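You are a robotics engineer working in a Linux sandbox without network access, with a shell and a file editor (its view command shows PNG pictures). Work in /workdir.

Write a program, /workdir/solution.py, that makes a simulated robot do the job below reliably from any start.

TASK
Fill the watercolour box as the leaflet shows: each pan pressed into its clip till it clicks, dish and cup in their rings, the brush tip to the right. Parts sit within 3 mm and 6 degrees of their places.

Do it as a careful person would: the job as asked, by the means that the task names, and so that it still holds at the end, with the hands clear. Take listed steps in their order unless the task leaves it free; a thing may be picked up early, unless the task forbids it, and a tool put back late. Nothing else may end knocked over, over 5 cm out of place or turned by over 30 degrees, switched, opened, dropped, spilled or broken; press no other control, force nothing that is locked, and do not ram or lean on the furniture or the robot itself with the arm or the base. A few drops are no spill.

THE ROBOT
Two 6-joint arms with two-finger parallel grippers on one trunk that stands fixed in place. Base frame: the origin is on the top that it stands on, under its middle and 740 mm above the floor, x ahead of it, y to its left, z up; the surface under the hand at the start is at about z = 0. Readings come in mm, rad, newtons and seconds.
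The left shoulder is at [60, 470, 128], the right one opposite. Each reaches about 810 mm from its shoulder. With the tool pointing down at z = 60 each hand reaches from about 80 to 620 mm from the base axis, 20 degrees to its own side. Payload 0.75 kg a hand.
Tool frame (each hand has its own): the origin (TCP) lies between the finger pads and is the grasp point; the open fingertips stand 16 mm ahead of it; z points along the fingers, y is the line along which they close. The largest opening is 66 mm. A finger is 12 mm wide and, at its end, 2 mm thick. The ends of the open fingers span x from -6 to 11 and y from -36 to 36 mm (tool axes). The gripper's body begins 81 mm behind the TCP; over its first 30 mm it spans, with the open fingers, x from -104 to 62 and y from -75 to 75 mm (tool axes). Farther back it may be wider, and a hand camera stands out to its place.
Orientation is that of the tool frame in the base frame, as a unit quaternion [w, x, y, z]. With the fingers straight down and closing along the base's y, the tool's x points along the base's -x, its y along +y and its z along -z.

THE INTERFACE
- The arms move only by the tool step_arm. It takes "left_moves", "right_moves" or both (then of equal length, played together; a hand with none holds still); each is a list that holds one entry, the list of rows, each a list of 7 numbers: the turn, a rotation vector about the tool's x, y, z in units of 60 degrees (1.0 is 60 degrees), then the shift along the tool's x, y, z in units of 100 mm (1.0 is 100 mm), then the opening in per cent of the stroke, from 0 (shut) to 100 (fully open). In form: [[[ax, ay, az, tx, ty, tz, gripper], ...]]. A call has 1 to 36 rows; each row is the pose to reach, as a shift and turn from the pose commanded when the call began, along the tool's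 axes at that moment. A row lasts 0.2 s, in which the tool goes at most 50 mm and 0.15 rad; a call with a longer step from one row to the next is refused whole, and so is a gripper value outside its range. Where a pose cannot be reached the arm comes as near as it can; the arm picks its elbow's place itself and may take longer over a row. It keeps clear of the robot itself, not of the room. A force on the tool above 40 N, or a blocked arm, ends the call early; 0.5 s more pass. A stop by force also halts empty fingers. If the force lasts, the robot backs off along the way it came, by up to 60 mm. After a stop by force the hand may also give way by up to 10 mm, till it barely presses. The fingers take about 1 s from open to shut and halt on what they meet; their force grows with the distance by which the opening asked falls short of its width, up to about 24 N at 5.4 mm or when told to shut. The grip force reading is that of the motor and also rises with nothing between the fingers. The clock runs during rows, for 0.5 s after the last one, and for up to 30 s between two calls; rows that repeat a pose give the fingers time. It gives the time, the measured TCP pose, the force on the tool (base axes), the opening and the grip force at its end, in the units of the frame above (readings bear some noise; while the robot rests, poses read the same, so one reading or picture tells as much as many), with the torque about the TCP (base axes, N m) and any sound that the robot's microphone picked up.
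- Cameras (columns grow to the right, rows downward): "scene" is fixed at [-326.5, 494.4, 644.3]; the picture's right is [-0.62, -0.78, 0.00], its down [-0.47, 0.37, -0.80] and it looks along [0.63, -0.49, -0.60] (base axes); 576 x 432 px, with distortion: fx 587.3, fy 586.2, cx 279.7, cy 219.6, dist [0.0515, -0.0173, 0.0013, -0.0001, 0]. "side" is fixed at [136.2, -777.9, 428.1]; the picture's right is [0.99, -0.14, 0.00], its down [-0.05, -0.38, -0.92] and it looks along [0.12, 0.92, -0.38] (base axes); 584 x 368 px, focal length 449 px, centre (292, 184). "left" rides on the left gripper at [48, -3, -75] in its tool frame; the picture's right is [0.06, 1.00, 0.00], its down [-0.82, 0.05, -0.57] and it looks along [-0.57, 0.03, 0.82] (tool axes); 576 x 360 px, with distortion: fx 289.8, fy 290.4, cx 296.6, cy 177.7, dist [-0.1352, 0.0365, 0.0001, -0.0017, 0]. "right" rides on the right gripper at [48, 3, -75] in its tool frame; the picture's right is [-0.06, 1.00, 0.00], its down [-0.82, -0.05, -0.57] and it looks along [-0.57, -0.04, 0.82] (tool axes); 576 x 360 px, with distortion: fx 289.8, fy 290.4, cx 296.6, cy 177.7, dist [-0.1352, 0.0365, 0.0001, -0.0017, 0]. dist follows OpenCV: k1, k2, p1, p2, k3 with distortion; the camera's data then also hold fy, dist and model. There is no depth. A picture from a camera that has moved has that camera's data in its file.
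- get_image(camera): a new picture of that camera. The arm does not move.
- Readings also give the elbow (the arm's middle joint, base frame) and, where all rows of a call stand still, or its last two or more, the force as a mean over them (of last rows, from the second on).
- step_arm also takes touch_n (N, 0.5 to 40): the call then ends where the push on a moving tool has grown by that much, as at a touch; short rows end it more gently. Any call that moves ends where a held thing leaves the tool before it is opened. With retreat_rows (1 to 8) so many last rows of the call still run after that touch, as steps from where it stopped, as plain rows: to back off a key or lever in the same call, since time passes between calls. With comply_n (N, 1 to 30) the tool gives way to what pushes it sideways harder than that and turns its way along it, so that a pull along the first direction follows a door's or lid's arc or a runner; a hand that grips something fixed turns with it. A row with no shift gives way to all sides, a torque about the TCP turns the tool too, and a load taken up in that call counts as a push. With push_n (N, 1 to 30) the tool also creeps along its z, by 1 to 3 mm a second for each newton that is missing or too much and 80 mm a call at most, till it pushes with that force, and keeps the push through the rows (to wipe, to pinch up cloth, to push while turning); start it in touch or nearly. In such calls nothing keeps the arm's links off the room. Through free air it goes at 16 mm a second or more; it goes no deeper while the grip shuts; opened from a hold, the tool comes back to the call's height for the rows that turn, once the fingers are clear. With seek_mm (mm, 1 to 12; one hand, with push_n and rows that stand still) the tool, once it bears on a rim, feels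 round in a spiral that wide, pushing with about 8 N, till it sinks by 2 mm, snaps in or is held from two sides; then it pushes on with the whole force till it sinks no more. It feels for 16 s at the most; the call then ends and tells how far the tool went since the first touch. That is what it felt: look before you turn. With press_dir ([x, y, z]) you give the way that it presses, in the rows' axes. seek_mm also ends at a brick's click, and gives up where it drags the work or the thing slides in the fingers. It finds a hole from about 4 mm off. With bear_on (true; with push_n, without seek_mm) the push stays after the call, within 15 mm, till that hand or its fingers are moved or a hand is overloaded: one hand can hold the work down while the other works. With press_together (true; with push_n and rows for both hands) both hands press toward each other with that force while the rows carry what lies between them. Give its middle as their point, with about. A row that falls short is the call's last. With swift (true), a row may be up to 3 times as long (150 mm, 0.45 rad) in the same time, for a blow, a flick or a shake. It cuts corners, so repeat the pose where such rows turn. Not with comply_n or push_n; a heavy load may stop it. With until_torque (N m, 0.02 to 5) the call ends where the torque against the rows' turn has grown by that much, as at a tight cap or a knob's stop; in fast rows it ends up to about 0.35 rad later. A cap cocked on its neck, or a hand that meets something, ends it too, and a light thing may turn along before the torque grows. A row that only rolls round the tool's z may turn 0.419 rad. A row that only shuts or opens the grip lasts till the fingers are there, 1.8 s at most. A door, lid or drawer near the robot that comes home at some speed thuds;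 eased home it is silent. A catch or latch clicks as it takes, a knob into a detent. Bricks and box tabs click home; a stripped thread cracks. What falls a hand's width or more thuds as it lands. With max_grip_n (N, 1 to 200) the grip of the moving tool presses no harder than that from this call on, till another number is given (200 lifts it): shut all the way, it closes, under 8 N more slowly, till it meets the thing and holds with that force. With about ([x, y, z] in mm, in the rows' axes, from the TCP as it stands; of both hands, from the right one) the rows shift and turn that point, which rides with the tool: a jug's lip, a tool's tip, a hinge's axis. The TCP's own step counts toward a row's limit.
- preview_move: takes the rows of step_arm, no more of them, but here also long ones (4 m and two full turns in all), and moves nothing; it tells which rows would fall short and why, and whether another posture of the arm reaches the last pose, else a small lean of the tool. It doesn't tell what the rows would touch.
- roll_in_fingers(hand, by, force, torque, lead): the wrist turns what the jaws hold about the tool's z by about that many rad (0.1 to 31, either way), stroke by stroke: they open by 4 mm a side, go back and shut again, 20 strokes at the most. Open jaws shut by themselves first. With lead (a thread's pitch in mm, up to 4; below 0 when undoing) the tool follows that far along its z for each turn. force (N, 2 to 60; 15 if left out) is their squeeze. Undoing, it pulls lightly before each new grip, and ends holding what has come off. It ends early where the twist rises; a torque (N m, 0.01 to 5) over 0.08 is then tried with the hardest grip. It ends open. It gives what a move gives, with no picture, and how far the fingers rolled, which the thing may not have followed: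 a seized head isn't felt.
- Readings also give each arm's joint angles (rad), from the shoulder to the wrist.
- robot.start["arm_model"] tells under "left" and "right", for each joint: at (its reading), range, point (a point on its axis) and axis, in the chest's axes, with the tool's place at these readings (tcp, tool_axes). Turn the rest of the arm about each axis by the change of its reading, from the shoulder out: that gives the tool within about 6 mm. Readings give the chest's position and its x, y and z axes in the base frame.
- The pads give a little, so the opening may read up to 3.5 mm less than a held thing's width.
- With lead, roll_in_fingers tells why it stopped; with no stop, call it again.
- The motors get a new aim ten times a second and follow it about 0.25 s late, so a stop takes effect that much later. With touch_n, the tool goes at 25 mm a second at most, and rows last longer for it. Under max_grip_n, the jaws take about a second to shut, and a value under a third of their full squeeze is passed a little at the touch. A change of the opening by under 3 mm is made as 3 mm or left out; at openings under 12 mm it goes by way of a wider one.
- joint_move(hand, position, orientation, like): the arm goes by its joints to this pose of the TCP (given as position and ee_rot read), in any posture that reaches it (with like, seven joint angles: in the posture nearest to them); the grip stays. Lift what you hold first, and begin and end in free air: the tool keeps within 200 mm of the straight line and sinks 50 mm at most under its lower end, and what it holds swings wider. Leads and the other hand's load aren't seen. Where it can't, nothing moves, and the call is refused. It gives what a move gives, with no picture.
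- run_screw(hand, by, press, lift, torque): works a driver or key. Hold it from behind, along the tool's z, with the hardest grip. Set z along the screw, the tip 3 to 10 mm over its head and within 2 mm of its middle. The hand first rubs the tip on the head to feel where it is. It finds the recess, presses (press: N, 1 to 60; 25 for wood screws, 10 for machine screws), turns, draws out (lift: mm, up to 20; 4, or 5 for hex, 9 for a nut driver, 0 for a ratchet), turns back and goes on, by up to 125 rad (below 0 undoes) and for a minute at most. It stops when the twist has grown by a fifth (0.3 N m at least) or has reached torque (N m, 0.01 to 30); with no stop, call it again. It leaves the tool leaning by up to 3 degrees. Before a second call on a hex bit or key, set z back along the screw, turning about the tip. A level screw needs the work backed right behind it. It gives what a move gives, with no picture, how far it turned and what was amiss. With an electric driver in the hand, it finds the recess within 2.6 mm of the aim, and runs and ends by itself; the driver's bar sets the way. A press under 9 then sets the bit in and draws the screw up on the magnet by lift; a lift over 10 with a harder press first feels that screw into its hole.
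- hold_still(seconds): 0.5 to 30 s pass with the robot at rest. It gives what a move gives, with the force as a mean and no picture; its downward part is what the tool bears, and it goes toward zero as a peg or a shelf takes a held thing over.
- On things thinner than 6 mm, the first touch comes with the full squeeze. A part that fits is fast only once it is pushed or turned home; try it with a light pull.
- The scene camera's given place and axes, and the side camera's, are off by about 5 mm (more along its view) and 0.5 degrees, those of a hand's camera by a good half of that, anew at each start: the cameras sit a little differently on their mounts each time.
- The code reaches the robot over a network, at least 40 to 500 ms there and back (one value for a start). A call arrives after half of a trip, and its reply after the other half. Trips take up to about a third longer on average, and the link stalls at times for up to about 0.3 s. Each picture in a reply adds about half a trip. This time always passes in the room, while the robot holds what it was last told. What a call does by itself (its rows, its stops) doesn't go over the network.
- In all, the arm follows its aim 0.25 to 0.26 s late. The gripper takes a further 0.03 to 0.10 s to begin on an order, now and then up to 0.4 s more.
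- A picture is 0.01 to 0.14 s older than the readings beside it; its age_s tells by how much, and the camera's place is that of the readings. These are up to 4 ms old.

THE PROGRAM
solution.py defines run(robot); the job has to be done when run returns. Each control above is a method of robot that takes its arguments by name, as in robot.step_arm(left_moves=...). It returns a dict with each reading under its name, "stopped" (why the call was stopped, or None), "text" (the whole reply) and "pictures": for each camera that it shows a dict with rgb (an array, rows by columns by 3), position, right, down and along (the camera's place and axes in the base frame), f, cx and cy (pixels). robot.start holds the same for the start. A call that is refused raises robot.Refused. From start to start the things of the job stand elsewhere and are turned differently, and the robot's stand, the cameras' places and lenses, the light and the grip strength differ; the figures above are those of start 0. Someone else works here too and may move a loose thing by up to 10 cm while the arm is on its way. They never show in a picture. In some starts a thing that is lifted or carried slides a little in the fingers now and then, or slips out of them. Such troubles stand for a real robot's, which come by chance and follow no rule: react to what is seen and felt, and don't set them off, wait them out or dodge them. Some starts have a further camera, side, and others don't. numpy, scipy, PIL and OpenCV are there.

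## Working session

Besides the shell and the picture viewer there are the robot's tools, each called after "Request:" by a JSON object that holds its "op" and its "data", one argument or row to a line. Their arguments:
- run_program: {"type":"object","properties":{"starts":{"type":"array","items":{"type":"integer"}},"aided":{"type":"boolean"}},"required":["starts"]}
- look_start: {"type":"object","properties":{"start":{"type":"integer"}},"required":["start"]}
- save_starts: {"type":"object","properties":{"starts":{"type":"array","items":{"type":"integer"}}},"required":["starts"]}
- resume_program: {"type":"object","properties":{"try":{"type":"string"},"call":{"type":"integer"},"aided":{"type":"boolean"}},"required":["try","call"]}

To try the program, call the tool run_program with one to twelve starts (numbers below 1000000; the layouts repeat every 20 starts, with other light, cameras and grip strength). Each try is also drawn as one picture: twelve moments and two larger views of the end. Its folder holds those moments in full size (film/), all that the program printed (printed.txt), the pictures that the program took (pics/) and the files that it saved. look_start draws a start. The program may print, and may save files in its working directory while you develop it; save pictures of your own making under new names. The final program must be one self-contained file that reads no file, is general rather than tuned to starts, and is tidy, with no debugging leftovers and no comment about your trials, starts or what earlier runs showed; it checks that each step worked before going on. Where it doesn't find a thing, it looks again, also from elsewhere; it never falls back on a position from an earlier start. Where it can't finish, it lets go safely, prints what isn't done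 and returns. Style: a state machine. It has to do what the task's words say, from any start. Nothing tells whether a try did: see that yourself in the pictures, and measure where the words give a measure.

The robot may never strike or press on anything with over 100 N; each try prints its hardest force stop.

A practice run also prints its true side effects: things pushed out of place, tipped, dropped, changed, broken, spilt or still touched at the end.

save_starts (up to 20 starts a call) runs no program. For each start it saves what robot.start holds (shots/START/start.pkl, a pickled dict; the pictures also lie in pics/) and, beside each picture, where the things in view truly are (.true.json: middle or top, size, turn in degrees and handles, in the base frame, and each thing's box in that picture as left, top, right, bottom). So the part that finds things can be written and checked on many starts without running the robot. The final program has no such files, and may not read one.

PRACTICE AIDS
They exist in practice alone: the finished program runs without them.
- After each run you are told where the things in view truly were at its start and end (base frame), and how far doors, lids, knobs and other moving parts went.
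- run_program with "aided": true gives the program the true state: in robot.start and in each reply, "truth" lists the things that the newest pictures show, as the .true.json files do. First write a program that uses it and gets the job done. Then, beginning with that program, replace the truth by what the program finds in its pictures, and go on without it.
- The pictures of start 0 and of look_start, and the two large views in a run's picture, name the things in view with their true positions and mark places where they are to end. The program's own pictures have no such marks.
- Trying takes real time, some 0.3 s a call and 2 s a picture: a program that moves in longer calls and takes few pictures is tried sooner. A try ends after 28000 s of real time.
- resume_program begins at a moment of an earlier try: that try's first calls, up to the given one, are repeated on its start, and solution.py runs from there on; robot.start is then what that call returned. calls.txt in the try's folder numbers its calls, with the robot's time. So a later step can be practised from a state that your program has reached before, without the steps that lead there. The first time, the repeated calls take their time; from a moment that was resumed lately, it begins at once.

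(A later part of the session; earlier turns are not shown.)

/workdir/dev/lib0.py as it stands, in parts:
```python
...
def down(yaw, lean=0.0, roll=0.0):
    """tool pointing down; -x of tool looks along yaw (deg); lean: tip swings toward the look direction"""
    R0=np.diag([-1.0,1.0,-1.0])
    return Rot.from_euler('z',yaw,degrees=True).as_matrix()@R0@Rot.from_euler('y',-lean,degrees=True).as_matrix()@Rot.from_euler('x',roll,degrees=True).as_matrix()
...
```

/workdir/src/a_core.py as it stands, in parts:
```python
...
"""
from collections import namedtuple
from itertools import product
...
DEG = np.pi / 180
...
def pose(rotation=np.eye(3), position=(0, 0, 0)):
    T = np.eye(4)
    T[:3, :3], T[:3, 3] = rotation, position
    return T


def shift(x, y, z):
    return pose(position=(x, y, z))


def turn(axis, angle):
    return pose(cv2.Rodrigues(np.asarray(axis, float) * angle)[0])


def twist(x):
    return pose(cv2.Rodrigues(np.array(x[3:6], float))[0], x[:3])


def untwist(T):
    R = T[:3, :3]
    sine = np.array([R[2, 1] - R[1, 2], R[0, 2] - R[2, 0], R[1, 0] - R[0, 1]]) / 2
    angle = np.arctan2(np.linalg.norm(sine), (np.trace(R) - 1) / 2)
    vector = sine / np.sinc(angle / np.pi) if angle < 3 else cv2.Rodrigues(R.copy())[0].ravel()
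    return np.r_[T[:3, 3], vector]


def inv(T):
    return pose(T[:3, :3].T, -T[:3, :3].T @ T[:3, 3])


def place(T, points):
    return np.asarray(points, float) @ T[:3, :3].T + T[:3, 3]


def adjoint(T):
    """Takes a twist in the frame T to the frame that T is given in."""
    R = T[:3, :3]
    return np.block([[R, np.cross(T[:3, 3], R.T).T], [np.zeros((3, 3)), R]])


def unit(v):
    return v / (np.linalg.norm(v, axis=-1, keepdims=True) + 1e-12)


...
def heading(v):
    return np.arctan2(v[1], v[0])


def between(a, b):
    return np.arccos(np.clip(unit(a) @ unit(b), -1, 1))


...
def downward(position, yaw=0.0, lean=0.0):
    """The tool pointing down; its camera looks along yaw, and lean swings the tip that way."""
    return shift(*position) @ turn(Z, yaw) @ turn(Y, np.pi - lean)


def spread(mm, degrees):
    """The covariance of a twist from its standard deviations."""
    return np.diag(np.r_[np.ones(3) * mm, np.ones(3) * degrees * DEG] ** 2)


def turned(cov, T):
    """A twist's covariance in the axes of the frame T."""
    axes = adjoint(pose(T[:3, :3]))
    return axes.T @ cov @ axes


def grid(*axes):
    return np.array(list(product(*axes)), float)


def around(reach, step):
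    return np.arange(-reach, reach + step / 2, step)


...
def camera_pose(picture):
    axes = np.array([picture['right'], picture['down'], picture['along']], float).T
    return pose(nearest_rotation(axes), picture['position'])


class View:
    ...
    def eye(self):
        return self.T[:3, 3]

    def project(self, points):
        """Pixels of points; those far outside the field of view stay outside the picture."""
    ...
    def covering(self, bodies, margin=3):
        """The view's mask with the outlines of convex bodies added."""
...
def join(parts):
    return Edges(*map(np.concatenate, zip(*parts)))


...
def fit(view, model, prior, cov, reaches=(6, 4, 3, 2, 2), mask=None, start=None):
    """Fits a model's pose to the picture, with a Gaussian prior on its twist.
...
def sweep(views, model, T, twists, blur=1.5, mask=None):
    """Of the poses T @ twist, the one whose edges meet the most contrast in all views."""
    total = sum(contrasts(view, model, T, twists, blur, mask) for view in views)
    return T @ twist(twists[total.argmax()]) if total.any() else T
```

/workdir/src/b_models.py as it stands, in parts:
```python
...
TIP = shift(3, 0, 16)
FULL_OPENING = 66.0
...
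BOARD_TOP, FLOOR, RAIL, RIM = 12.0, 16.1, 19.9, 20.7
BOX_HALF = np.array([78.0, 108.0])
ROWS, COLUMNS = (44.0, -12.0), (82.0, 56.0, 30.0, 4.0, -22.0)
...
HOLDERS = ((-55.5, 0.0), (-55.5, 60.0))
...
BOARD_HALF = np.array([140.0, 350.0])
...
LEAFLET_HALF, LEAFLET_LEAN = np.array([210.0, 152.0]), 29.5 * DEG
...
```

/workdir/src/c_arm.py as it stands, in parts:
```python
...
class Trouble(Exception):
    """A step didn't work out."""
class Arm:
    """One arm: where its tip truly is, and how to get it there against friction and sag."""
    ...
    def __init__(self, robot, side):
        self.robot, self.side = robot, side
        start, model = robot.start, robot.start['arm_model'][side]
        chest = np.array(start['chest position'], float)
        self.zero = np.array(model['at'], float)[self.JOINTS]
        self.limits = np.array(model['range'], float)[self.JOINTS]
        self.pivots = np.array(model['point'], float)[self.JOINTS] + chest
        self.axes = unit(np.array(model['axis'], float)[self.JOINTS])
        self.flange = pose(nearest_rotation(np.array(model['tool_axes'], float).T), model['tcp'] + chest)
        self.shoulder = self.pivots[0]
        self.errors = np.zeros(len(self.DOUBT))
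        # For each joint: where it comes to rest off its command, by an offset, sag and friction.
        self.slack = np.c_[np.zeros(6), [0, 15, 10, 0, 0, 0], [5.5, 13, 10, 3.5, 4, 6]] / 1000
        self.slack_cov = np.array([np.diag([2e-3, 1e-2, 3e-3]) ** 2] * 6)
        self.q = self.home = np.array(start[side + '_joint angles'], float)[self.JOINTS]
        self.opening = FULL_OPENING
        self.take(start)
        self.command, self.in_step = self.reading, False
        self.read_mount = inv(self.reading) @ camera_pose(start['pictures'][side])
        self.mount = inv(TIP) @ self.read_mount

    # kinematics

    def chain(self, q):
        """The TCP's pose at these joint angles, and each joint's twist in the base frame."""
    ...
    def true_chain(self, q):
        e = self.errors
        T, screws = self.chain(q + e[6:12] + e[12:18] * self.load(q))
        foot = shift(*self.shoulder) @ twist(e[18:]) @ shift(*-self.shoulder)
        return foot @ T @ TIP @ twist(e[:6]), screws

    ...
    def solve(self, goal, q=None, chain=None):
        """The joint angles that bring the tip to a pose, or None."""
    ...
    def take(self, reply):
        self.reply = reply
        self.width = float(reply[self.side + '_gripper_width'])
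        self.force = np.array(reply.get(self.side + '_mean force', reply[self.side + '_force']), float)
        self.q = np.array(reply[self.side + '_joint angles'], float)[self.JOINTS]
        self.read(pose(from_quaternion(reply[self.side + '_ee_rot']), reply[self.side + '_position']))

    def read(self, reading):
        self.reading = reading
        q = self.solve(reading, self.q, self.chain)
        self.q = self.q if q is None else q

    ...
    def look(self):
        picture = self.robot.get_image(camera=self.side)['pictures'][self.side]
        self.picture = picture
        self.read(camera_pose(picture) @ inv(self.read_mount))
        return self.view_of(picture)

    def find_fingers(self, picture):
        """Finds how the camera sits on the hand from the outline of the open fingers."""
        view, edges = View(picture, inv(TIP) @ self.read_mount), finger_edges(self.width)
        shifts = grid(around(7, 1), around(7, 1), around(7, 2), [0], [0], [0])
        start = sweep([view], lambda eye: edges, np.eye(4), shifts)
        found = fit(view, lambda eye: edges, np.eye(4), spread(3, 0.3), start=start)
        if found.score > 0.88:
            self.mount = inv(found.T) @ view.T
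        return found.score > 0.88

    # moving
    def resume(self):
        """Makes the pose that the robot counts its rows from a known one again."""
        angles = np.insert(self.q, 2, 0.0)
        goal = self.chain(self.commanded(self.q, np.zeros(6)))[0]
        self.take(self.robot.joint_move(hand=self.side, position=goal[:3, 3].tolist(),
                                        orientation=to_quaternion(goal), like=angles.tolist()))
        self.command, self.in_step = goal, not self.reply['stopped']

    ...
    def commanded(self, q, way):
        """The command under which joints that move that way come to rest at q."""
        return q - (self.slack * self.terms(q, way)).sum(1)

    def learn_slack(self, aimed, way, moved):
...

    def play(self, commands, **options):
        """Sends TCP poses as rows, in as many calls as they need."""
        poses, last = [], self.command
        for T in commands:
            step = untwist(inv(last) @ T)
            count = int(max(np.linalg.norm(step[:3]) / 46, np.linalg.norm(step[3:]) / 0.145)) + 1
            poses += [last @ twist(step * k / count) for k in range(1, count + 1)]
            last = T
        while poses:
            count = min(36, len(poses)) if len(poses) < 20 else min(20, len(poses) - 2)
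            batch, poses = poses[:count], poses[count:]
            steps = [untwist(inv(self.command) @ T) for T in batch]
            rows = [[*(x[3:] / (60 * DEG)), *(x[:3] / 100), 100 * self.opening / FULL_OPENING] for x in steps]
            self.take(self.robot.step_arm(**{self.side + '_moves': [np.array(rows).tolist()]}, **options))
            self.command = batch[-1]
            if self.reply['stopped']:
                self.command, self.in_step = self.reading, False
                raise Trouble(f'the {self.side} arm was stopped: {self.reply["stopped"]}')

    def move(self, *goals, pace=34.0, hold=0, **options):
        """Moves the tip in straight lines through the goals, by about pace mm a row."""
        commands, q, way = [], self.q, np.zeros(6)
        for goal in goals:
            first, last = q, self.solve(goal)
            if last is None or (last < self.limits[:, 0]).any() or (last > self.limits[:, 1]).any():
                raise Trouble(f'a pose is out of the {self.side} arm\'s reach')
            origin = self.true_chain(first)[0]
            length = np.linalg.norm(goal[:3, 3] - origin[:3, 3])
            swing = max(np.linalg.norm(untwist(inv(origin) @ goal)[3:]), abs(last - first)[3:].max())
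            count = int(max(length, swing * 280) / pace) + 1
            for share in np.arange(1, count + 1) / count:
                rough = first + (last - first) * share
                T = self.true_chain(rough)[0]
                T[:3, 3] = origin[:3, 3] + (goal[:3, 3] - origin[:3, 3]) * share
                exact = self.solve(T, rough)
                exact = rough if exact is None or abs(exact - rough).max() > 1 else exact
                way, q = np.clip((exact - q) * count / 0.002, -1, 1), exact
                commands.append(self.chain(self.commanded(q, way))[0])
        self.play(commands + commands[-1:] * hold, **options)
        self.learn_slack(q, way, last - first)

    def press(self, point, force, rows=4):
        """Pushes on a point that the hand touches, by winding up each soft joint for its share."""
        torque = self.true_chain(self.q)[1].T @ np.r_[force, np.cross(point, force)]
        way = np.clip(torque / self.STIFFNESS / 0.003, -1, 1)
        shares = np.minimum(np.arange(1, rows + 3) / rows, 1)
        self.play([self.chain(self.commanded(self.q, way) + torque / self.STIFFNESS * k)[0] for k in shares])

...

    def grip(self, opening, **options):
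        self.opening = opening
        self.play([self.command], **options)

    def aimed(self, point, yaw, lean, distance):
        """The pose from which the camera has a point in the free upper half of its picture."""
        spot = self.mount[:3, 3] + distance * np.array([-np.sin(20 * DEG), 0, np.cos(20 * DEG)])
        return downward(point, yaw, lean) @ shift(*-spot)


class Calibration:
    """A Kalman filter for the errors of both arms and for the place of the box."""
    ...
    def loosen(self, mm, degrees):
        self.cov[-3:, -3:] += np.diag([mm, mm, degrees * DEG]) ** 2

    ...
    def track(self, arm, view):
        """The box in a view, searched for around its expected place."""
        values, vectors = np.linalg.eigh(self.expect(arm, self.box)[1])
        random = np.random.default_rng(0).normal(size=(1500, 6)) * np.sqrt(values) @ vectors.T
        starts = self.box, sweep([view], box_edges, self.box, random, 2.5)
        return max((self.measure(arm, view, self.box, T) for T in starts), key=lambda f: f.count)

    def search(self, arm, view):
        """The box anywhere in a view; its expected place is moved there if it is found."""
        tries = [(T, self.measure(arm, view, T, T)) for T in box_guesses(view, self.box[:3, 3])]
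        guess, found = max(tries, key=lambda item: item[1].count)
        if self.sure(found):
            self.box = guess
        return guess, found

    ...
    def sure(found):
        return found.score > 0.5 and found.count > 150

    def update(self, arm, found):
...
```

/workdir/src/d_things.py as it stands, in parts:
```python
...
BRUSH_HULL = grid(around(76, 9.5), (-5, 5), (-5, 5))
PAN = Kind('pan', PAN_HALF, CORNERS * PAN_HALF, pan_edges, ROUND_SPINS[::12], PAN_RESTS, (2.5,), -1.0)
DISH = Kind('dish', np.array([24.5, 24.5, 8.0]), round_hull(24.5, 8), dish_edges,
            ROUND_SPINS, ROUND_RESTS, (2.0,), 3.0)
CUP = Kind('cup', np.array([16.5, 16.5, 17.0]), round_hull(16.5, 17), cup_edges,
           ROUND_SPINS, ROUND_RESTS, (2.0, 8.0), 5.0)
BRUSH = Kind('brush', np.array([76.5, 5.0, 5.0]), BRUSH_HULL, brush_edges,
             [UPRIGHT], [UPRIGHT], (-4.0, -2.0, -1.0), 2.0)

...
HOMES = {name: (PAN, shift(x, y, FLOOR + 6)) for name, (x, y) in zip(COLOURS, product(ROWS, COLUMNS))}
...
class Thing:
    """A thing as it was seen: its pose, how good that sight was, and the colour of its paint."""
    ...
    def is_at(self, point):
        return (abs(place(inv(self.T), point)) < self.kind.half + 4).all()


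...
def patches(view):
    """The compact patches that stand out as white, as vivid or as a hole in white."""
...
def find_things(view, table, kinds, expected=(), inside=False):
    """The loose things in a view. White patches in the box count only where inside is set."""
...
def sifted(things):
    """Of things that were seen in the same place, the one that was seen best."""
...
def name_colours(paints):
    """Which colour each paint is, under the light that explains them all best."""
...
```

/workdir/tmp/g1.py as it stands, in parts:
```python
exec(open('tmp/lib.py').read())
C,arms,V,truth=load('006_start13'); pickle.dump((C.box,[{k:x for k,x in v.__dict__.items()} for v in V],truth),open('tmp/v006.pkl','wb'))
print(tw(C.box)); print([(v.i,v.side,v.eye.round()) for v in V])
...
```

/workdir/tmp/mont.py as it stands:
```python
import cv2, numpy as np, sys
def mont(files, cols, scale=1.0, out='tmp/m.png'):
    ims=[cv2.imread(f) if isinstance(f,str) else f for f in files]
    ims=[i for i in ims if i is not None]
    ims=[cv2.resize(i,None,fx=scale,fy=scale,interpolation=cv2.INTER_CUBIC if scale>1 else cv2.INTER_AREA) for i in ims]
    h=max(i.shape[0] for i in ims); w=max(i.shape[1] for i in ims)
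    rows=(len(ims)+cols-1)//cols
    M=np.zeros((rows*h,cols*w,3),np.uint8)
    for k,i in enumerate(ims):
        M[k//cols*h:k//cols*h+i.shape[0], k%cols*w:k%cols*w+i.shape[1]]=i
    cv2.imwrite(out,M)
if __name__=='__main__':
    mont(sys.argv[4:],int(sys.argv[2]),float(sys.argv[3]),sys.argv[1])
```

```bash
cd /workdir && python3 - <<'E'
s=open('src/c_arm.py').read()
old=s[s.index('    def move(self, *goals'):s.index('    def press(self')]
new='''    def path(self, goals, pace):
        """Joint angles and their ways along straight lines of the tip, about pace mm apart."""
        steps, q = [], self.q
        for goal in goals:
            first, last = q, self.solve(goal)
            if last is None or (last < self.limits[:, 0]).any() or (last > self.limits[:, 1]).any():
                return None
            origin = self.true_chain(first)[0]
            length = np.linalg.norm(goal[:3, 3] - origin[:3, 3])
            swing = max(np.linalg.norm(untwist(inv(origin) @ goal)[3:]), abs(last - first)[3:].max())
            count = int(max(length, swing * 280) / pace) + 1
            for share in np.arange(1, count + 1) / count:
                rough = first + (last - first) * share
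                T = self.true_chain(rough)[0]
                T[:3, 3] = origin[:3, 3] + (goal[:3, 3] - origin[:3, 3]) * share
                exact = self.solve(T, rough)
                exact = rough if exact is None or abs(exact - rough).max() > 1 else exact
                steps.append((exact, np.clip((exact - q) * count / 0.002, -1, 1)))
                q = exact
        return steps, last - first

    def move(self, *goals, pace=34.0, hold=0):
        path = self.path(goals, pace)
        if path is None:
            raise Trouble(f'a pose is out of the {self.side} arm\\'s reach')
        steps, moved = path
        commands = [self.chain(self.commanded(q, way))[0] for q, way in steps]
        self.play(commands + commands[-1:] * hold)
        self.learn_slack(*steps[-1], moved)

    def reach(self, goal, tolerance, pace=8.0, moves=3):
        """Moves to a pose, and corrects the miss that friction leaves."""
        for _ in range(moves):
            self.move(goal, pace=pace)
            miss = self.miss(goal)
            note('   reach', miss)  #D
            if np.hypot(*miss[:2]) < tolerance and abs(miss[2]) < 1.3 * tolerance:
                return
        if np.linalg.norm(miss) > 5:
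            raise Trouble(f'the {self.side} arm fell short')

'''
s=s.replace(old,new)
s=s.replace('''        self.reply = reply
''','''        self.reply = reply
        self.clicked = self.clicked or any(word in str(reply.get('heard')) for word in ('snap', 'click'))
''')
s=s.replace('''        self.opening = FULL_OPENING
        self.take(start)''','''        self.opening, self.clicked, self.knows_mount = FULL_OPENING, False, False
        self.take(start)''')
s=s.replace('''        self.mount = inv(TIP) @ self.read_mount

    # kin''','''        self.mount = inv(TIP) @ self.read_mount
        self.find_fingers(start['pictures'][side])

    # kin''')
s=s.replace('''        if found.score > 0.88:
            self.mount = inv(found.T) @ view.T
        return found.score > 0.88
''','''        if found.score > 0.88:
            self.mount, self.knows_mount = inv(found.T) @ view.T, True
''')
s=s.replace('''        self.picture = picture
        self.read(camera_pose(picture) @ inv(self.read_mount))
''','''        self.picture = picture  #D
        self.read(camera_pose(picture) @ inv(self.read_mount))
        if not self.knows_mount and self.width > FULL_OPENING - 2:
            self.find_fingers(picture)
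''')
s=s.replace('''    def play(self, commands, **options):''','''    def play(self, commands):''').replace('''[np.array(rows).tolist()]}, **options))''','''[np.array(rows).tolist()]}))''')
s=s.replace('''    def grip(self, opening, **options):
        self.opening = opening
        self.play([self.command], **options)''','''    def grip(self, opening):
        self.opening = opening
        self.play([self.command])''')
s=s.replace("return found.score > 0.5 and found.count > 150","return found.score > 0.42 and found.count > 130")
open('src/c_arm.py','w').write(s)
E
cat > src/e_plan.py <<'E'


# ---------------------------------------------------------------- the table

def hand_points(opening):
    """Points on the outside of the hand, in the tip's frame, and the room that each needs."""
    points = [(x, side * y, -back, 0.6 + 0.05 * back)
              for back in (0, 4, 9, 16, 25, 36, 50, 70) for side in (1, -1)
              for x in (-5 - 0.35 * back, 0, 5 + 0.2 * back)
              for y in (opening / 2 + 0.05 * back, opening / 2 + 2 + 0.43 * back)]
    return np.r_[points, grid(np.linspace(-107, 59, 9), around(75, 25), [-97], [7]),
                 grid((-107, -24, 59), (-75, 0, 75), [-135], [7]), grid([62], around(24, 12), [-79], [7]),
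                 grid((-55, 55), (-55, 55), (-180, -240), [7])]


def distances(points, solids):
    """From each point to the nearest of the boxes, given as pose and half size; below 0 inside."""
    frames, halves = (np.array(each, float) for each in zip(*solids))
    outside = abs((points - frames[:, None, :3, 3]) @ frames[:, :3, :3]) - halves[:, None]
    return (np.linalg.norm(np.maximum(outside, 0), axis=2) + np.minimum(outside.max(2), 0)).min(0)


def raised(T, height):
    """The tip's pose drawn back upward, in the plane between the fingers."""
    up = unit(Z - T[2, 1] * T[:3, 1])
    return shift(*up * height) @ T


def at_least(T, z):
    return shift(0, 0, max(0.0, z - T[2, 3])) @ T


class Table:
    """What is known to stand on the table."""

    def __init__(self, calibration):
        self.calibration = calibration
        self.board = self.leaflet = None
        self.loose, self.seated, self.views = [], {}, []
        self.robot_parts = [(shift(0, 0, 0), (48, 48, 45)), (shift(0, 0, 0), (28, 28, 800))]
        for arm in calibration.arms:
            self.robot_parts += [(shift(*arm.shoulder[:2], 0), half) for half in ((90, 90, 20), (55, 55, 150))]

    @property
    def box(self):
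        return self.calibration.box

    def seated_hulls(self, box):
        return [place(box @ HOMES[name][1], thing.kind.hull) for name, thing in self.seated.items()]

    def find_board_and_leaflet(self):
        """The board lies under the box, and the leaflet stands behind the board."""
        def locate(model, T, reach):
            for xs, ys, yaws in 2 * [(around(reach, 3), [0], around(10, 1)), ([0], around(120, 4), [0])] + [
                    (around(4, 1), around(4, 2), around(1, 0.25))]:
                T = sweep(self.views, model, T, grid(xs, ys, [0], [0], [0], np.multiply(yaws, DEG)), 2.0)
                reach = 12
            return T

        self.board = locate(board_edges, shift(*self.box[:2, 3], 0), 60)
        self.leaflet = locate(leaflet_edges, self.board @ shift(BOARD_HALF[0] + 70, 0, 0), 54)

    def in_box(self, point):
        return (abs(place(inv(self.box), point)[:2]) < BOX_HALF).all()

    def on_board(self, points, inset=0.0):
        return (abs(place(inv(self.board), points)[..., :2]) < BOARD_HALF - inset).all()

    def ground(self, point):
        """The height of what carries a thing at that point."""
        if self.in_box(point):
            x, y, _ = place(inv(self.box), point)
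            return RAIL if x > ROWS[1] - 20 and y > COLUMNS[-1] - 16 else FLOOR
        return BOARD_TOP if self.on_board(point) else 0.0

    def open_to_search(self, point, inside):
        x, y, _ = place(inv(self.leaflet), point)
        taken = any(np.hypot(*(place(self.box, HOMES[name][1][:3, 3]) - point)[:2]) < 7 for name in self.seated)
        return (not taken and (inside or not self.in_box(point)) and (x < 0 or abs(y) > LEAFLET_HALF[0])
                and -60 < point[0] < 620 and abs(point[1]) < 620 and distances(point, self.robot_parts) > 0)

    def floors(self):
        floors = [(shift(0, 0, -50), (2000, 2000, 50))]
        return floors if self.board is None else floors + [(self.board, (*BOARD_HALF, BOARD_TOP))]

    def obstacles(self, but=None):
        solids = self.robot_parts + [(self.box, (*BOX_HALF, RIM))]
        solids += [(self.box @ shift(x, y, 22), (8, 3, 7)) for x, y in HOLDERS]
        solids += [(thing.T, thing.kind.half) for thing in self.loose if thing is not but]
        solids += [(self.box @ HOMES[name][1], thing.kind.half) for name, thing in self.seated.items()]
        if self.leaflet is not None:
            face = self.leaflet @ turn(Y, LEAFLET_LEAN) @ shift(22, 0, LEAFLET_HALF[1])
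            solids.append((face, (27, *LEAFLET_HALF + 10)))
        return solids

    def ease(self, arm, T, opening, but):
        """How easily a hand gets to a pose: 1 at best, and below 0 where it can't."""
        points, solids = hand_points(opening), self.floors() + self.obstacles(but)
        placed, clear = place(T, points[:, :3]), []
        for slack in (1.5, 5.0):
            clear.append(all((distances(placed + slack * way, solids) > points[:, 3]).all()
                             for way in (X, -X, Y, -Y)))
            if not clear[0]:
                return -1.0
        return min(1.0 if clear[1] else 0.6, (arm.room(T) - 0.05) / 0.25)

    def route(self, arm, goal, held=None):
        """Poses that lead up, over and down to a goal: the lowest way that leaves room."""
        points = np.r_[hand_points(max(arm.width, arm.opening)), np.zeros((0, 4)) if held is None else
                       np.c_[held, np.zeros(len(held))]]
        solids, best = self.floors() + self.obstacles(), (-np.inf, None)
        for height, inward in product((50, 70, 100, 150, 220), (False, True)):
            ends = [at_least(T, height) for T in (arm.tip, goal)]
            middle = [shift(np.clip(T[0, 3], 190, 270) - T[0, 3], 0, 0) @ T for T in ends if inward]
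            poses = [ends[0], *middle, ends[1], goal]
            path = arm.path(poses[:-1], 45)
            if path is None:
                continue
            tips = [arm.true_chain(q)[0] for q, _ in path[0]]
            room = min((distances(place(T, points[:, :3]), solids) - points[:, 3]).min()
                       for T in tips if T[2, 3] > height - 1)
            if room > 12:
                return poses
            if room > best[0] + 2:
                best = room, poses
        note('   tight route', best[0])  #D
        if best[0] < -3:
            raise Trouble('no free way leads there')
        return best[1]


# ---------------------------------------------------------------- planning grips

# pick: the tip's pose at the thing; hold: the thing's pose in the tip's frame; width: how wide it
# is there; opening: how far the fingers open for it; goal: its pose in the box, or else on the board.
Plan = namedtuple('Plan', 'pick hold width opening goal into_box')
LEANS = np.array([-20, -10, -28, 0, 10, 20]) * DEG
STEEPEST = (-35 * DEG, 45 * DEG)


def openings(kind, grasp):
    """How wide a thing is in a grasp, and the openings for it, the roomier first."""
    width = 2 * abs(grasp[:3, 1]) @ kind.half
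    return [(width, min(width + gap, FULL_OPENING)) for gap in (15, 8) if width + 8 < FULL_OPENING]


def points_down(T):
    return T[2, 2] < -0.65 and abs(T[2, 1]) < 0.65


def plan_into_box(table, arm, thing, home, shunned):
    """The easiest grip in which a thing can be both picked up and put in its place, or None."""
    def easiest(poses, grasp, opening, near):
        tips = [(T, T @ grasp) for T in poses]
        rated = [(table.ease(arm, tip, opening, thing), between(tip[:3, 0], near[:3, 0]), T)
                 for T, tip in tips if points_down(tip)]
        ease, _, T = max(rated, key=lambda item: item[0] - 0.03 * item[1], default=(-1.0, 0, None))
        return ease, T

    kind, best = thing.kind, (0.0, None)
    ways = (90 * DEG,) if kind is not BRUSH else (0.0, np.pi)
    for (rank, depth), lean, way in product(enumerate(kind.depths), LEANS, ways):
        grasp = downward((0, 0, depth + 5 * abs(np.sin(lean))), way, lean)
        for narrow, (width, opening) in enumerate(openings(kind, grasp)):
            liking = 2.0 - abs(lean - LEANS[0]) - 0.25 * rank - 0.3 * narrow
            if liking + 1 <= best[0]:
                continue
            put, goal = easiest([table.box @ home @ spin for spin in kind.spins], grasp, width + 8, arm.tip)
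            if put < 0:
                continue
            picks = [thing.T @ spin for spin in kind.spins if not shunned(thing.T @ spin @ grasp)]
            pick, T = easiest(picks, grasp, opening, goal @ grasp)
            if pick >= 0 and liking + min(pick, put) > best[0]:
                plan = Plan(T @ grasp, inv(grasp), width, opening, inv(table.box) @ goal, True)
                best = liking + min(pick, put), plan
    return best[1]


def free_spots(table, near, but):
    """The places on the board with nothing around them, the nearest first."""
    spots = place(table.board, grid(around(105, 21), around(315, 21), [BOARD_TOP]))
    spots = spots[distances(spots, table.obstacles(but)) > 42]
    return spots[np.argsort(np.linalg.norm(spots - near, axis=1))]


def set_down_pose(table, arm, thing, hold, lean, opening):
    """Where on the board a held thing can be let go with the tool at that lean, or None."""
    hull = place(hold, thing.kind.hull)
    for spot in free_spots(table, thing.middle, thing)[:60:3]:
        tips = []
        for yaw in around(165, 30) * DEG:
            T = downward(spot, yaw, lean)
            T = shift(0, 0, BOARD_TOP + 0.5 - place(T, hull)[:, 2].min()) @ T
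            outline = place(T, hull)
            if table.on_board(outline, 10) and distances(outline, table.obstacles(thing)).min() > 15:
                tips.append((table.ease(arm, T, opening, thing), T))
        ease, T = max(tips, key=lambda item: item[0], default=(-1.0, None))
        if ease > 0.5:
            return T @ hold
    return None


def righting_lean(roll, inverted):
    """For a grip rolled that far off a thing's top: the lean to let go at, and the tilt then left."""
    rolled = roll - np.sign(roll) * np.pi / 2 * inverted
    lean = np.clip(rolled, *STEEPEST)
    return lean, abs(rolled - lean)


def plan_set_down(table, arm, thing, shunned):
    """A grip that sets a thing down upright in a free place, or on its side if it is upside down."""
    kind, options = thing.kind, []
    for way, roll in product(around(135, 90) + 45, np.arange(-180, 180, 5) * DEG):
        grasp = downward((0, 0, 0), way * DEG, roll) @ shift(0, 0, kind.beyond)
        lean, tilt = righting_lean(roll, thing.T[2, 2] < -0.5)
        for spin, (narrow, (width, opening)) in product(kind.spins, enumerate(openings(kind, grasp))):
            pick = thing.T @ spin @ grasp
            if tilt < 21 * DEG and points_down(pick) and not shunned(pick):
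                cost = 4 * tilt + 2 * abs(pick[2, 1]) + 0.4 * abs(pick[2, 0] + 0.1) + 0.3 * narrow - width / 100
                options.append((cost, pick, inv(grasp), width, opening, lean))
    for _, pick, hold, width, opening, lean in sorted(options, key=lambda option: option[0]):
        if table.ease(arm, pick, opening, thing) >= 0:
            goal = set_down_pose(table, arm, thing, hold, lean, opening)
            if goal is not None:
                return Plan(pick, hold, width, opening, goal, False)
    return None
E
sed -i "s/PAN_RESTS, (2.5,), -1.0)/PAN_RESTS, (0.8,), -1.0)/; s/ROUND_SPINS, ROUND_RESTS, (2.0,), 3.0)/ROUND_SPINS, ROUND_RESTS, (0.3,), 3.0)/; s/ROUND_SPINS, ROUND_RESTS, (2.0, 8.0), 5.0)/ROUND_SPINS, ROUND_RESTS, (2.0, 8.0), 5.0)/; s/(-4.0, -2.0, -1.0), 2.0)/(-5.0, -3.5), 2.0)/" src/d_things.py
cat > src/f_job.py <<'E'


# ---------------------------------------------------------------- the job

# Views of the box for calibration: the point aimed at, yaw, lean and distance, for the left arm.
CALIBRATION_VIEWS = [((0, 100), -90, 25, 300), ((0, 30), -90, 15, 200), ((0, 60), -160, 0, 200),
                     ((0, 50), 0, 0, 190), ((0, 60), 45, -20, 220), ((0, 40), 90, -20, 170),
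                     ((20, -10), 90, -25, 150)]
# Points aimed at to look over an arm's side of the table; the later ones only while something is missing.
SURVEY = [(x, 240) for x in (90, 195, 300, 405)]
SURVEY_FURTHER = [(x, y) for y, xs in ((90, (450, 350, 250, 150)), (350, (150, 250, 350, 450)),
                                       (-80, (430, 130))) for x in xs]
HOVER, CLOSE = 30.0, 8.5
IN_HAND = spread(np.array([2.0, 0.6, 2.0]), np.array([2.0, 6.0, 2.0]))
TRIES = 12


class Job:
    """The state machine: each state is a method that returns the next one."""

    def __init__(self, robot):
        self.robot = robot
        self.arms = [Arm(robot, 'left'), Arm(robot, 'right')]
        self.calibration = Calibration(self.arms)
        self.table = Table(self.calibration)
        self.arm, self.parked, self.calibrated = self.arms[0], set(), set()
        self.box_known = False
        self.tries, self.failed_picks = Counter(), []
        self.name = self.thing = self.plan = None
        self.hold = self.box_seen = None
        self.inspections = 0

    def run(self):
        state, troubles = self.prepare, 0
        while state is not None:
            note('==', state.__name__, self.name)  #D
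            try:
                state = state()
            except (Trouble, self.robot.Refused) as trouble:
                print(f'{self.name or "preparing"}: {trouble}')
                note('TROUBLE', trouble)  #D
                troubles += 1
                state = self.recover if troubles < 30 else self.give_up if troubles < 33 else None
        undone = [name for name in HOMES if name not in self.table.seated]
        print('Not done: ' + ', '.join(undone) if undone else 'The box is filled.')

    # helpers

    @property
    def side(self):
        return 1 if self.arm is self.arms[0] else -1

    def travel(self, goal):
        held = None if self.hold is None else place(self.hold, self.thing.kind.hull)
        self.parked.discard(self.arm)
        self.arm.move(*self.table.route(self.arm, goal, held))

    def park(self):
        if self.arm not in self.parked:
            self.arm.opening = FULL_OPENING
            self.travel(downward((250, 420 * self.side, 200)))
            self.parked.add(self.arm)

    def use(self, arm):
        if arm is not self.arm:
            self.park()
            self.arm = arm

    def look_at(self, point, distance, yaws=(0, -45, -90, 45, 90), leans=(-10, 8, -22, 22)):
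        """A view of a point on the table from the first of these sides that the hand can take."""
        if self.hold is None:
            self.arm.opening = FULL_OPENING
        for yaw, lean in product(yaws, leans):
            T = self.arm.aimed((*point[:2], FLOOR), yaw * self.side * DEG, lean * DEG, distance)
            if self.table.ease(self.arm, T, FULL_OPENING, None) > 0.1:
                self.travel(T)
                return self.arm.look()
        return None

    def notice(self, view, expected=(), inside=False):
        """Takes the things that a view shows into the list of loose things."""
        if view is None:
            return []
        kinds = [kind for name, (kind, _) in HOMES.items() if name not in self.table.seated]
        found = find_things(view, self.table, kinds, expected, inside)
        for thing in found:  #D
            note('   saw', thing.kind.name, tw(thing.T), round(thing.fit.score, 2), thing.fit.count, thing.paint)  #D
        self.table.loose = sifted(self.table.loose + found)
        return found

    def identify(self, name):
        """The loose thing of that name; first of all, though, any pan whose paint doesn't show."""
        kind = HOMES[name][0]
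        things = [thing for thing in self.table.loose if thing.kind is kind]
        hidden = [thing for thing in things if kind is not PAN or thing.paint is None]
        if hidden or not things:
            return max(hidden, key=lambda thing: thing.quality, default=None)
        pans = things + [thing for thing in self.table.seated.values() if thing.kind is PAN]
        index = name_colours([pan.paint for pan in pans]).get(name, len(things))
        return things[index] if index < len(things) else None

    def missing(self, kinds):
        wanted = sum(kind in kinds for name, (kind, _) in HOMES.items() if name not in self.table.seated)
        return wanted > sum(thing.kind in kinds for thing in self.table.loose)

    def shunned(self, pick):
        return any((abs(untwist(inv(T) @ pick)) < [6, 6, 6, 0.1, 0.1, 0.1]).all() for T in self.failed_picks)

    def holding(self):
        return self.plan.width - 5 < self.arm.width < self.plan.width + 3

    def see_held(self, view):
        """Measures how the thing sits in the fingers."""
        edges, expected = self.thing.kind.edges, self.arm.tip @ self.hold
        axes = pose(self.hold[:3, :3])
        found = fit(view, edges, expected, turned(IN_HAND, axes))
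        if found.score < 0.8:
            slides = grid(around(9, 1), [0], around(9, 1.5), [0], around(30, 6) * DEG, [0]) @ adjoint(axes)
            start = sweep([view], edges, expected, slides)
            found = max(found, fit(view, edges, start, turned(IN_HAND, axes)), key=merit)
        note('   held', tw(inv(expected) @ found.T), round(found.score, 2), found.count)  #D
        if not self.holding() or found.score < 0.4:
            raise Trouble('it is not in the fingers as it was gripped')
        self.hold = inv(self.arm.tip) @ found.T

    def see_box(self, view, reach, more=()):
        """Measures the box's pose in this view, near where it was seen last; says if it is there."""
        box = self.box_seen
        bodies = self.table.seated_hulls(box) + [thing.hull for thing in self.table.loose] + list(more)
        mask = view.covering(bodies, 4)
        cov = spread(reach / 3, 0.1 + reach / 10)
        shifts = grid(around(reach, 0.75), around(reach, 0.75), [0], [0], [0], around(reach, 2) * DEG / 4)
        starts = box, sweep([view], box_edges, box, shifts, mask=mask)
        found = max((fit(view, box_edges, box, cov, (4, 3, 2, 2), mask, T) for T in starts), key=merit)
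        note('   box', tw(inv(box) @ found.T), round(found.score, 2), found.count)  #D
        if found.score < 0.4 or found.count < 40:
            return False
        self.box_seen = found.T
        return True

    def tip_for(self, height):
        """The tip's pose that has the held thing that high above its goal."""
        frame = self.box_seen if self.plan.into_box else np.eye(4)
        return frame @ shift(0, 0, height) @ self.plan.goal @ inv(self.hold)

    def off_goal(self):
        """Where the held thing is from its goal, in the box's axes."""
        return place(inv(self.box_seen) @ self.arm.tip, self.hold[:3, 3]) - self.plan.goal[:3, 3]

    def at_home(self, view, name):
        """Whether a view shows that thing in its place."""
        kind, home = HOMES[name]
        others = [place(self.box_seen @ HOMES[other][1], thing.kind.hull)
                  for other, thing in self.table.seated.items() if other != name]
        found = fit(view, kind.edges, self.box_seen @ home, spread(1.5, 3), mask=view.covering(others, 1))
        off = untwist(inv(self.box_seen @ home) @ found.T)
        note('   home', name, tw(twist(off)), round(found.score, 2), found.count)  #D
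        return found.score > 0.4 and np.linalg.norm(off[:3]) < 2.7 and np.linalg.norm(off[3:]) < 5 * DEG

    # states

    def prepare(self):
        for arm in self.arms:
            if not arm.in_step:
                arm.resume()
        return self.choose

    def find_box(self):
        """Finds the box from above, wherever it is."""
        for x, y, yaw in ((250, 20, -70), (300, -40, -100), (200, 60, -30), (250, 120, -70), (330, 60, 0)):
            view = self.look_at((x, y * self.side - 40), 340, (yaw,), (12, 0, 24))
            if view is not None:
                if self.box_known:
                    self.calibration.loosen(30, 15)
                _, found = self.calibration.search(self.arm, view)
                note('   search', tw(found.T), found.score, found.count)  #D
                if self.calibration.sure(found):
                    self.calibration.update(self.arm, found)
                    self.box_known = True
                    return self.choose if self.hold is None else self.carry
        print('The box is not to be seen.')
        return self.give_up

    def calibrate(self):
        """Learns the arm's errors from views of the box."""
        self.use(next(arm for arm in reversed(self.arms) if arm not in self.calibrated))
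        if not self.box_known:
            return self.find_box
        views = []
        first = [((0, 20), -70, 12, 340)] if self.calibrated else []
        for (x, y), yaw, lean, distance in first + CALIBRATION_VIEWS:
            view = self.look_at(place(self.table.box, (x, y * self.side, 0)), distance, (yaw,), (lean,))
            found = view and self.calibration.track(self.arm, view)
            note('   cal', found and (found.score, found.count))  #D
            if found and self.calibration.sure(found):
                self.calibration.update(self.arm, found)
                view.T = self.arm.tip @ self.arm.mount
                views.append(view)
        if len(views) < 4:
            self.box_known = False
            raise Trouble('the box showed in too few views')
        self.calibrated.add(self.arm)
        self.table.views += views[2:]
        return self.survey

    def survey(self):
        """Looks over the arm's side of the table, and further while something is missing."""
        kinds = [PAN] if self.side > 0 else [DISH, CUP, BRUSH]
        views = [self.look_at((x, y * self.side), 275) for x, y in SURVEY]
        views = [view for view in views if view is not None]
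        if self.name is None:
            self.table.views += views
            self.table.find_board_and_leaflet()
            note('   board', tw(self.table.board), 'leaflet', tw(self.table.leaflet), 'box', tw(self.table.box))  #D
        self.table.loose = [thing for thing in self.table.loose if thing.kind not in kinds]
        for view in views:
            self.notice(view)
        middle = self.table.box[:2, 3]
        further = [(middle + (x, 0), 200) for x in (-45, 35)] if self.name else []
        for point, distance in further + [((x, y * self.side), 240) for x, y in SURVEY_FURTHER]:
            if self.missing(kinds):
                self.notice(self.look_at(point, distance), inside=distance < 240)
        return self.choose

    def choose(self):
        """Takes the next thing in the leaflet's order, and plans a grip for it."""
        if len(self.calibrated) < len(self.arms):
            return self.calibrate
        todo = [name for name in HOMES if name not in self.table.seated and self.tries[name] < TRIES]
        if not todo:
            return self.inspect
        self.name = todo[0]
        self.tries[self.name] += 1
        kind, home = HOMES[self.name]
        arms = self.arms if kind is PAN else self.arms[::-1]
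        self.thing = self.identify(self.name)
        if self.thing is not None:
            known = kind is not PAN or self.thing.paint is not None
            for arm in arms:
                self.plan = (known and plan_into_box(self.table, arm, self.thing, home, self.shunned)
                             or plan_set_down(self.table, arm, self.thing, self.shunned))
                if self.plan is not None:
                    note('   plan', arm.side, tw(self.thing.T), 'pick', self.plan.pick[:3, 2], 'hold', tw(self.plan.hold), self.plan.opening, tw(self.plan.goal), self.plan.into_box)  #D
                    self.use(arm)
                    return self.approach
            self.failed_picks = []
        self.tries[self.name] += 2
        self.use(arms[0])
        return self.survey

    def approach(self):
        """Hovers over the thing and measures it again; it may have been moved."""
        planned, plan = self.thing, self.plan
        self.arm.opening = plan.opening
        self.travel(raised(plan.pick, HOVER))
        self.table.loose.remove(planned)
        found = self.notice(self.arm.look(), [planned], self.table.in_box(planned.middle))
        for thing in found:
            if thing.kind is planned.kind and thing.is_at(planned.middle) and thing in self.table.loose:
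                thing.paint = planned.paint if thing.paint is None else thing.paint
                picks = [thing.T @ spin @ inv(plan.hold) for spin in thing.kind.spins]
                pick = min(picks, key=lambda T: np.linalg.norm(untwist(inv(plan.pick) @ T)[3:]))
                change = untwist(inv(plan.pick) @ pick)
                note('   hover', tw(twist(change)))  #D
                if (np.linalg.norm(change[:3]) < 10 and np.linalg.norm(change[3:]) < 14 * DEG
                        and (not plan.into_box or self.identify(self.name) is thing)
                        and self.table.ease(self.arm, pick, plan.opening, thing) >= 0):
                    self.thing, self.plan = thing, plan._replace(pick=pick)
                    return self.grip
        return self.choose

    def grip(self):
        arm, plan = self.arm, self.plan
        self.failed_picks.append(plan.pick)
        arm.move(raised(plan.pick, 14), pace=15)
        arm.reach(plan.pick, 1.1, pace=6)
        hold = inv(arm.tip) @ plan.pick @ plan.hold
        arm.grip(0)
        note('   grip', arm.width, arm.force)  #D
        self.table.loose.remove(self.thing)
        if not self.holding():
            raise Trouble('the fingers closed wrongly on it')
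        self.failed_picks.pop()
        self.hold = pose(plan.hold[:3, :3], hold[:3, 3] * [1, 0, 1])
        arm.move(raised(arm.tip, 16), pace=8)
        return self.carry if plan.into_box else self.set_down

    def set_down(self):
        """Puts the held thing on the board, and looks how it has come to lie."""
        self.travel(self.tip_for(HOVER))
        self.see_held(self.arm.look())
        tip = self.plan.goal @ inv(self.plan.hold)
        tip = shift(0, 0, BOARD_TOP + 0.5 - place(tip @ self.hold, self.thing.kind.hull)[:, 2].min()) @ tip
        self.arm.move(raised(tip, 8), pace=10)
        self.arm.reach(tip, 1.5, pace=3, moves=2)
        self.hold = None
        self.arm.grip(self.plan.opening)
        self.arm.move(raised(self.arm.tip, HOVER), pace=10)
        self.notice(self.look_at(tip[:3, 3], 190))
        return self.choose

    def carry(self):
        """Brings the held thing over its place and measures both."""
        self.box_seen = self.table.box
        self.travel(self.tip_for(HOVER))
        view = self.arm.look()
        self.see_held(view)
        if not self.see_box(view, 6, [place(self.arm.tip @ self.hold, self.thing.kind.hull)]):
            self.tries[self.name] += 2
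            return self.find_box if self.tries[self.name] < TRIES else self.give_up
        return self.insert

    def insert(self):
        """Lowers the thing into its place, and tries again where it lands on an edge."""
        arm = self.arm
        for _ in range(4):
            arm.reach(self.tip_for(CLOSE), 1.2, pace=10, moves=2)
            view = arm.look()
            self.see_held(view)
            self.see_box(view, 2, [place(arm.tip @ self.hold, self.thing.kind.hull)])
            note('   off', self.off_goal())  #D
            if np.hypot(*self.off_goal()[:2]) > 0.8:
                arm.reach(self.tip_for(CLOSE - 1.5), 0.8)
            arm.move(self.tip_for(-0.5), pace=2, hold=1)
            self.push(6)
            off = self.off_goal()
            note('   down', off, arm.force)  #D
            if off[2] < 2.6 and np.hypot(*off[:2]) < 2.7:
                return self.press if self.thing.kind is PAN else self.release
        raise Trouble('it does not go into its place')

    def push(self, force):
        self.arm.press(place(self.arm.tip, self.hold[:3, 3]), -force * Z, 2)

    def press(self):
        """Presses the pan down in the grip, harder each time, until its clip clicks."""
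        for force in (16, 22, 28, 34):
            if not self.arm.clicked:
                self.push(force)
                note('   press', force, self.off_goal(), self.arm.force)  #D
        return self.release

    def release(self):
        """Lets go, draws back and checks that the thing has stayed in its place."""
        arm = self.arm
        arm.move(arm.tip)
        self.hold = None
        arm.grip(self.plan.width + 8)
        arm.move(raised(arm.tip, 20), pace=10)
        arm.grip(self.plan.opening)
        view = arm.look()
        home = self.box_seen @ self.plan.goal
        self.see_box(view, 2, [place(home, self.thing.kind.hull)])
        self.calibration.box = shift(*self.box_seen[:2, 3], self.table.box[2, 3]) @ turn(Z, heading(self.box_seen[:3, 0]))
        clicked, arm.clicked = arm.clicked, False
        if self.at_home(view, self.name) and (clicked or self.thing.kind is not PAN):
            self.table.seated[self.name] = self.thing
        else:
            print(f'{self.name}: it is not seated yet')
            self.notice(view, [Thing(self.thing.kind, home)], True)
        return self.choose

    def recover(self):
        """Backs off upward; a thing that is still held is then put down on the board."""
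        arm = self.arm
        if self.hold is None or not self.holding():
            self.hold = None
            arm.grip(min(FULL_OPENING, max(arm.opening, arm.width + 8)))
        arm.play([shift(0, 0, rise) @ arm.command for rise in (10, 25, 45)])
        arm.resume()
        arm.clicked = False
        if self.hold is None:
            if self.thing is not None and self.thing not in self.table.loose:
                self.notice(self.look_at(arm.tip[:3, 3], 200), inside=True)
            return self.prepare
        self.thing.T = arm.tip @ self.hold
        roll = -np.arctan2(self.hold[0, 2], -self.hold[2, 2])
        goal = set_down_pose(self.table, arm, self.thing, self.hold, righting_lean(roll, False)[0], self.plan.opening)
        if goal is None:
            return self.give_up
        self.plan = self.plan._replace(goal=goal, hold=self.hold, into_box=False)
        return self.set_down

    def inspect(self):
        """Looks at the filled box; what has left its place is fetched again."""
        return self.finish

    def give_up(self):
        """Lowers a held thing onto what is under it before letting go."""
        if self.hold is not None:
            hull = place(self.arm.tip @ self.hold, self.thing.kind.hull)
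            gap = distances(hull, self.table.floors() + self.table.obstacles()).min()
            self.hold = None
            self.arm.move(shift(0, 0, 1 - gap) @ self.arm.tip, pace=6)
            self.arm.grip(self.plan.opening)
        return self.finish

    def finish(self):
        self.park()
        return None


def run(robot):
    Job(robot).run()
E
sed -i 's/from collections import namedtuple/from collections import Counter, namedtuple/' src/a_core.py
cat > build.sh <<'E'
#!/bin/bash
# build.sh [extra.py|-] [run ncalls]
cd /workdir; X=""; if [ -n "$1" ] && [ "$1" != "-" ]; then X=$1; fi
cat src/a_core.py src/b_models.py src/d_things.py src/c_arm.py src/e_plan.py src/f_job.py $X dev/hook.py > solution.py
if [ -n "$2" ]; then echo "RESUME=('$2',$3)" >> solution.py; fi
python3 -c "import solution"
E
./build.sh; cat > tmp/lib.py <<'E'
import sys,pickle,time,json; sys.path[:0]=['dev','tmp','src']
exec(compile(''.join(open(f'src/{f}.py').read() for f in("a_core","b_models","d_things","c_arm","e_plan","f_job")),'all','exec'))
from mont import mont
np.set_printoptions(suppress=True,linewidth=200,precision=2)
def note(*a): pass
def tw(T): return (untwist(T)*[1,1,1,57.3,57.3,57.3]).round(2)
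class Rb: pass
def load(run,ncal=8):
    """calibrates on the first pictures of each arm, returns all views"""
    st,log=pickle.load(open(f'runs/{run}/log.pkl','rb')); r=Rb(); r.start=st
    arms={s:Arm(r,s) for s in('left','right')}; C=Calibration(list(arms.values())); seen={'left':0,'right':0}; first=True; V=[]; truth=[]
    for ps in(0,1):
      for i,(n,kw,rep) in enumerate(log):
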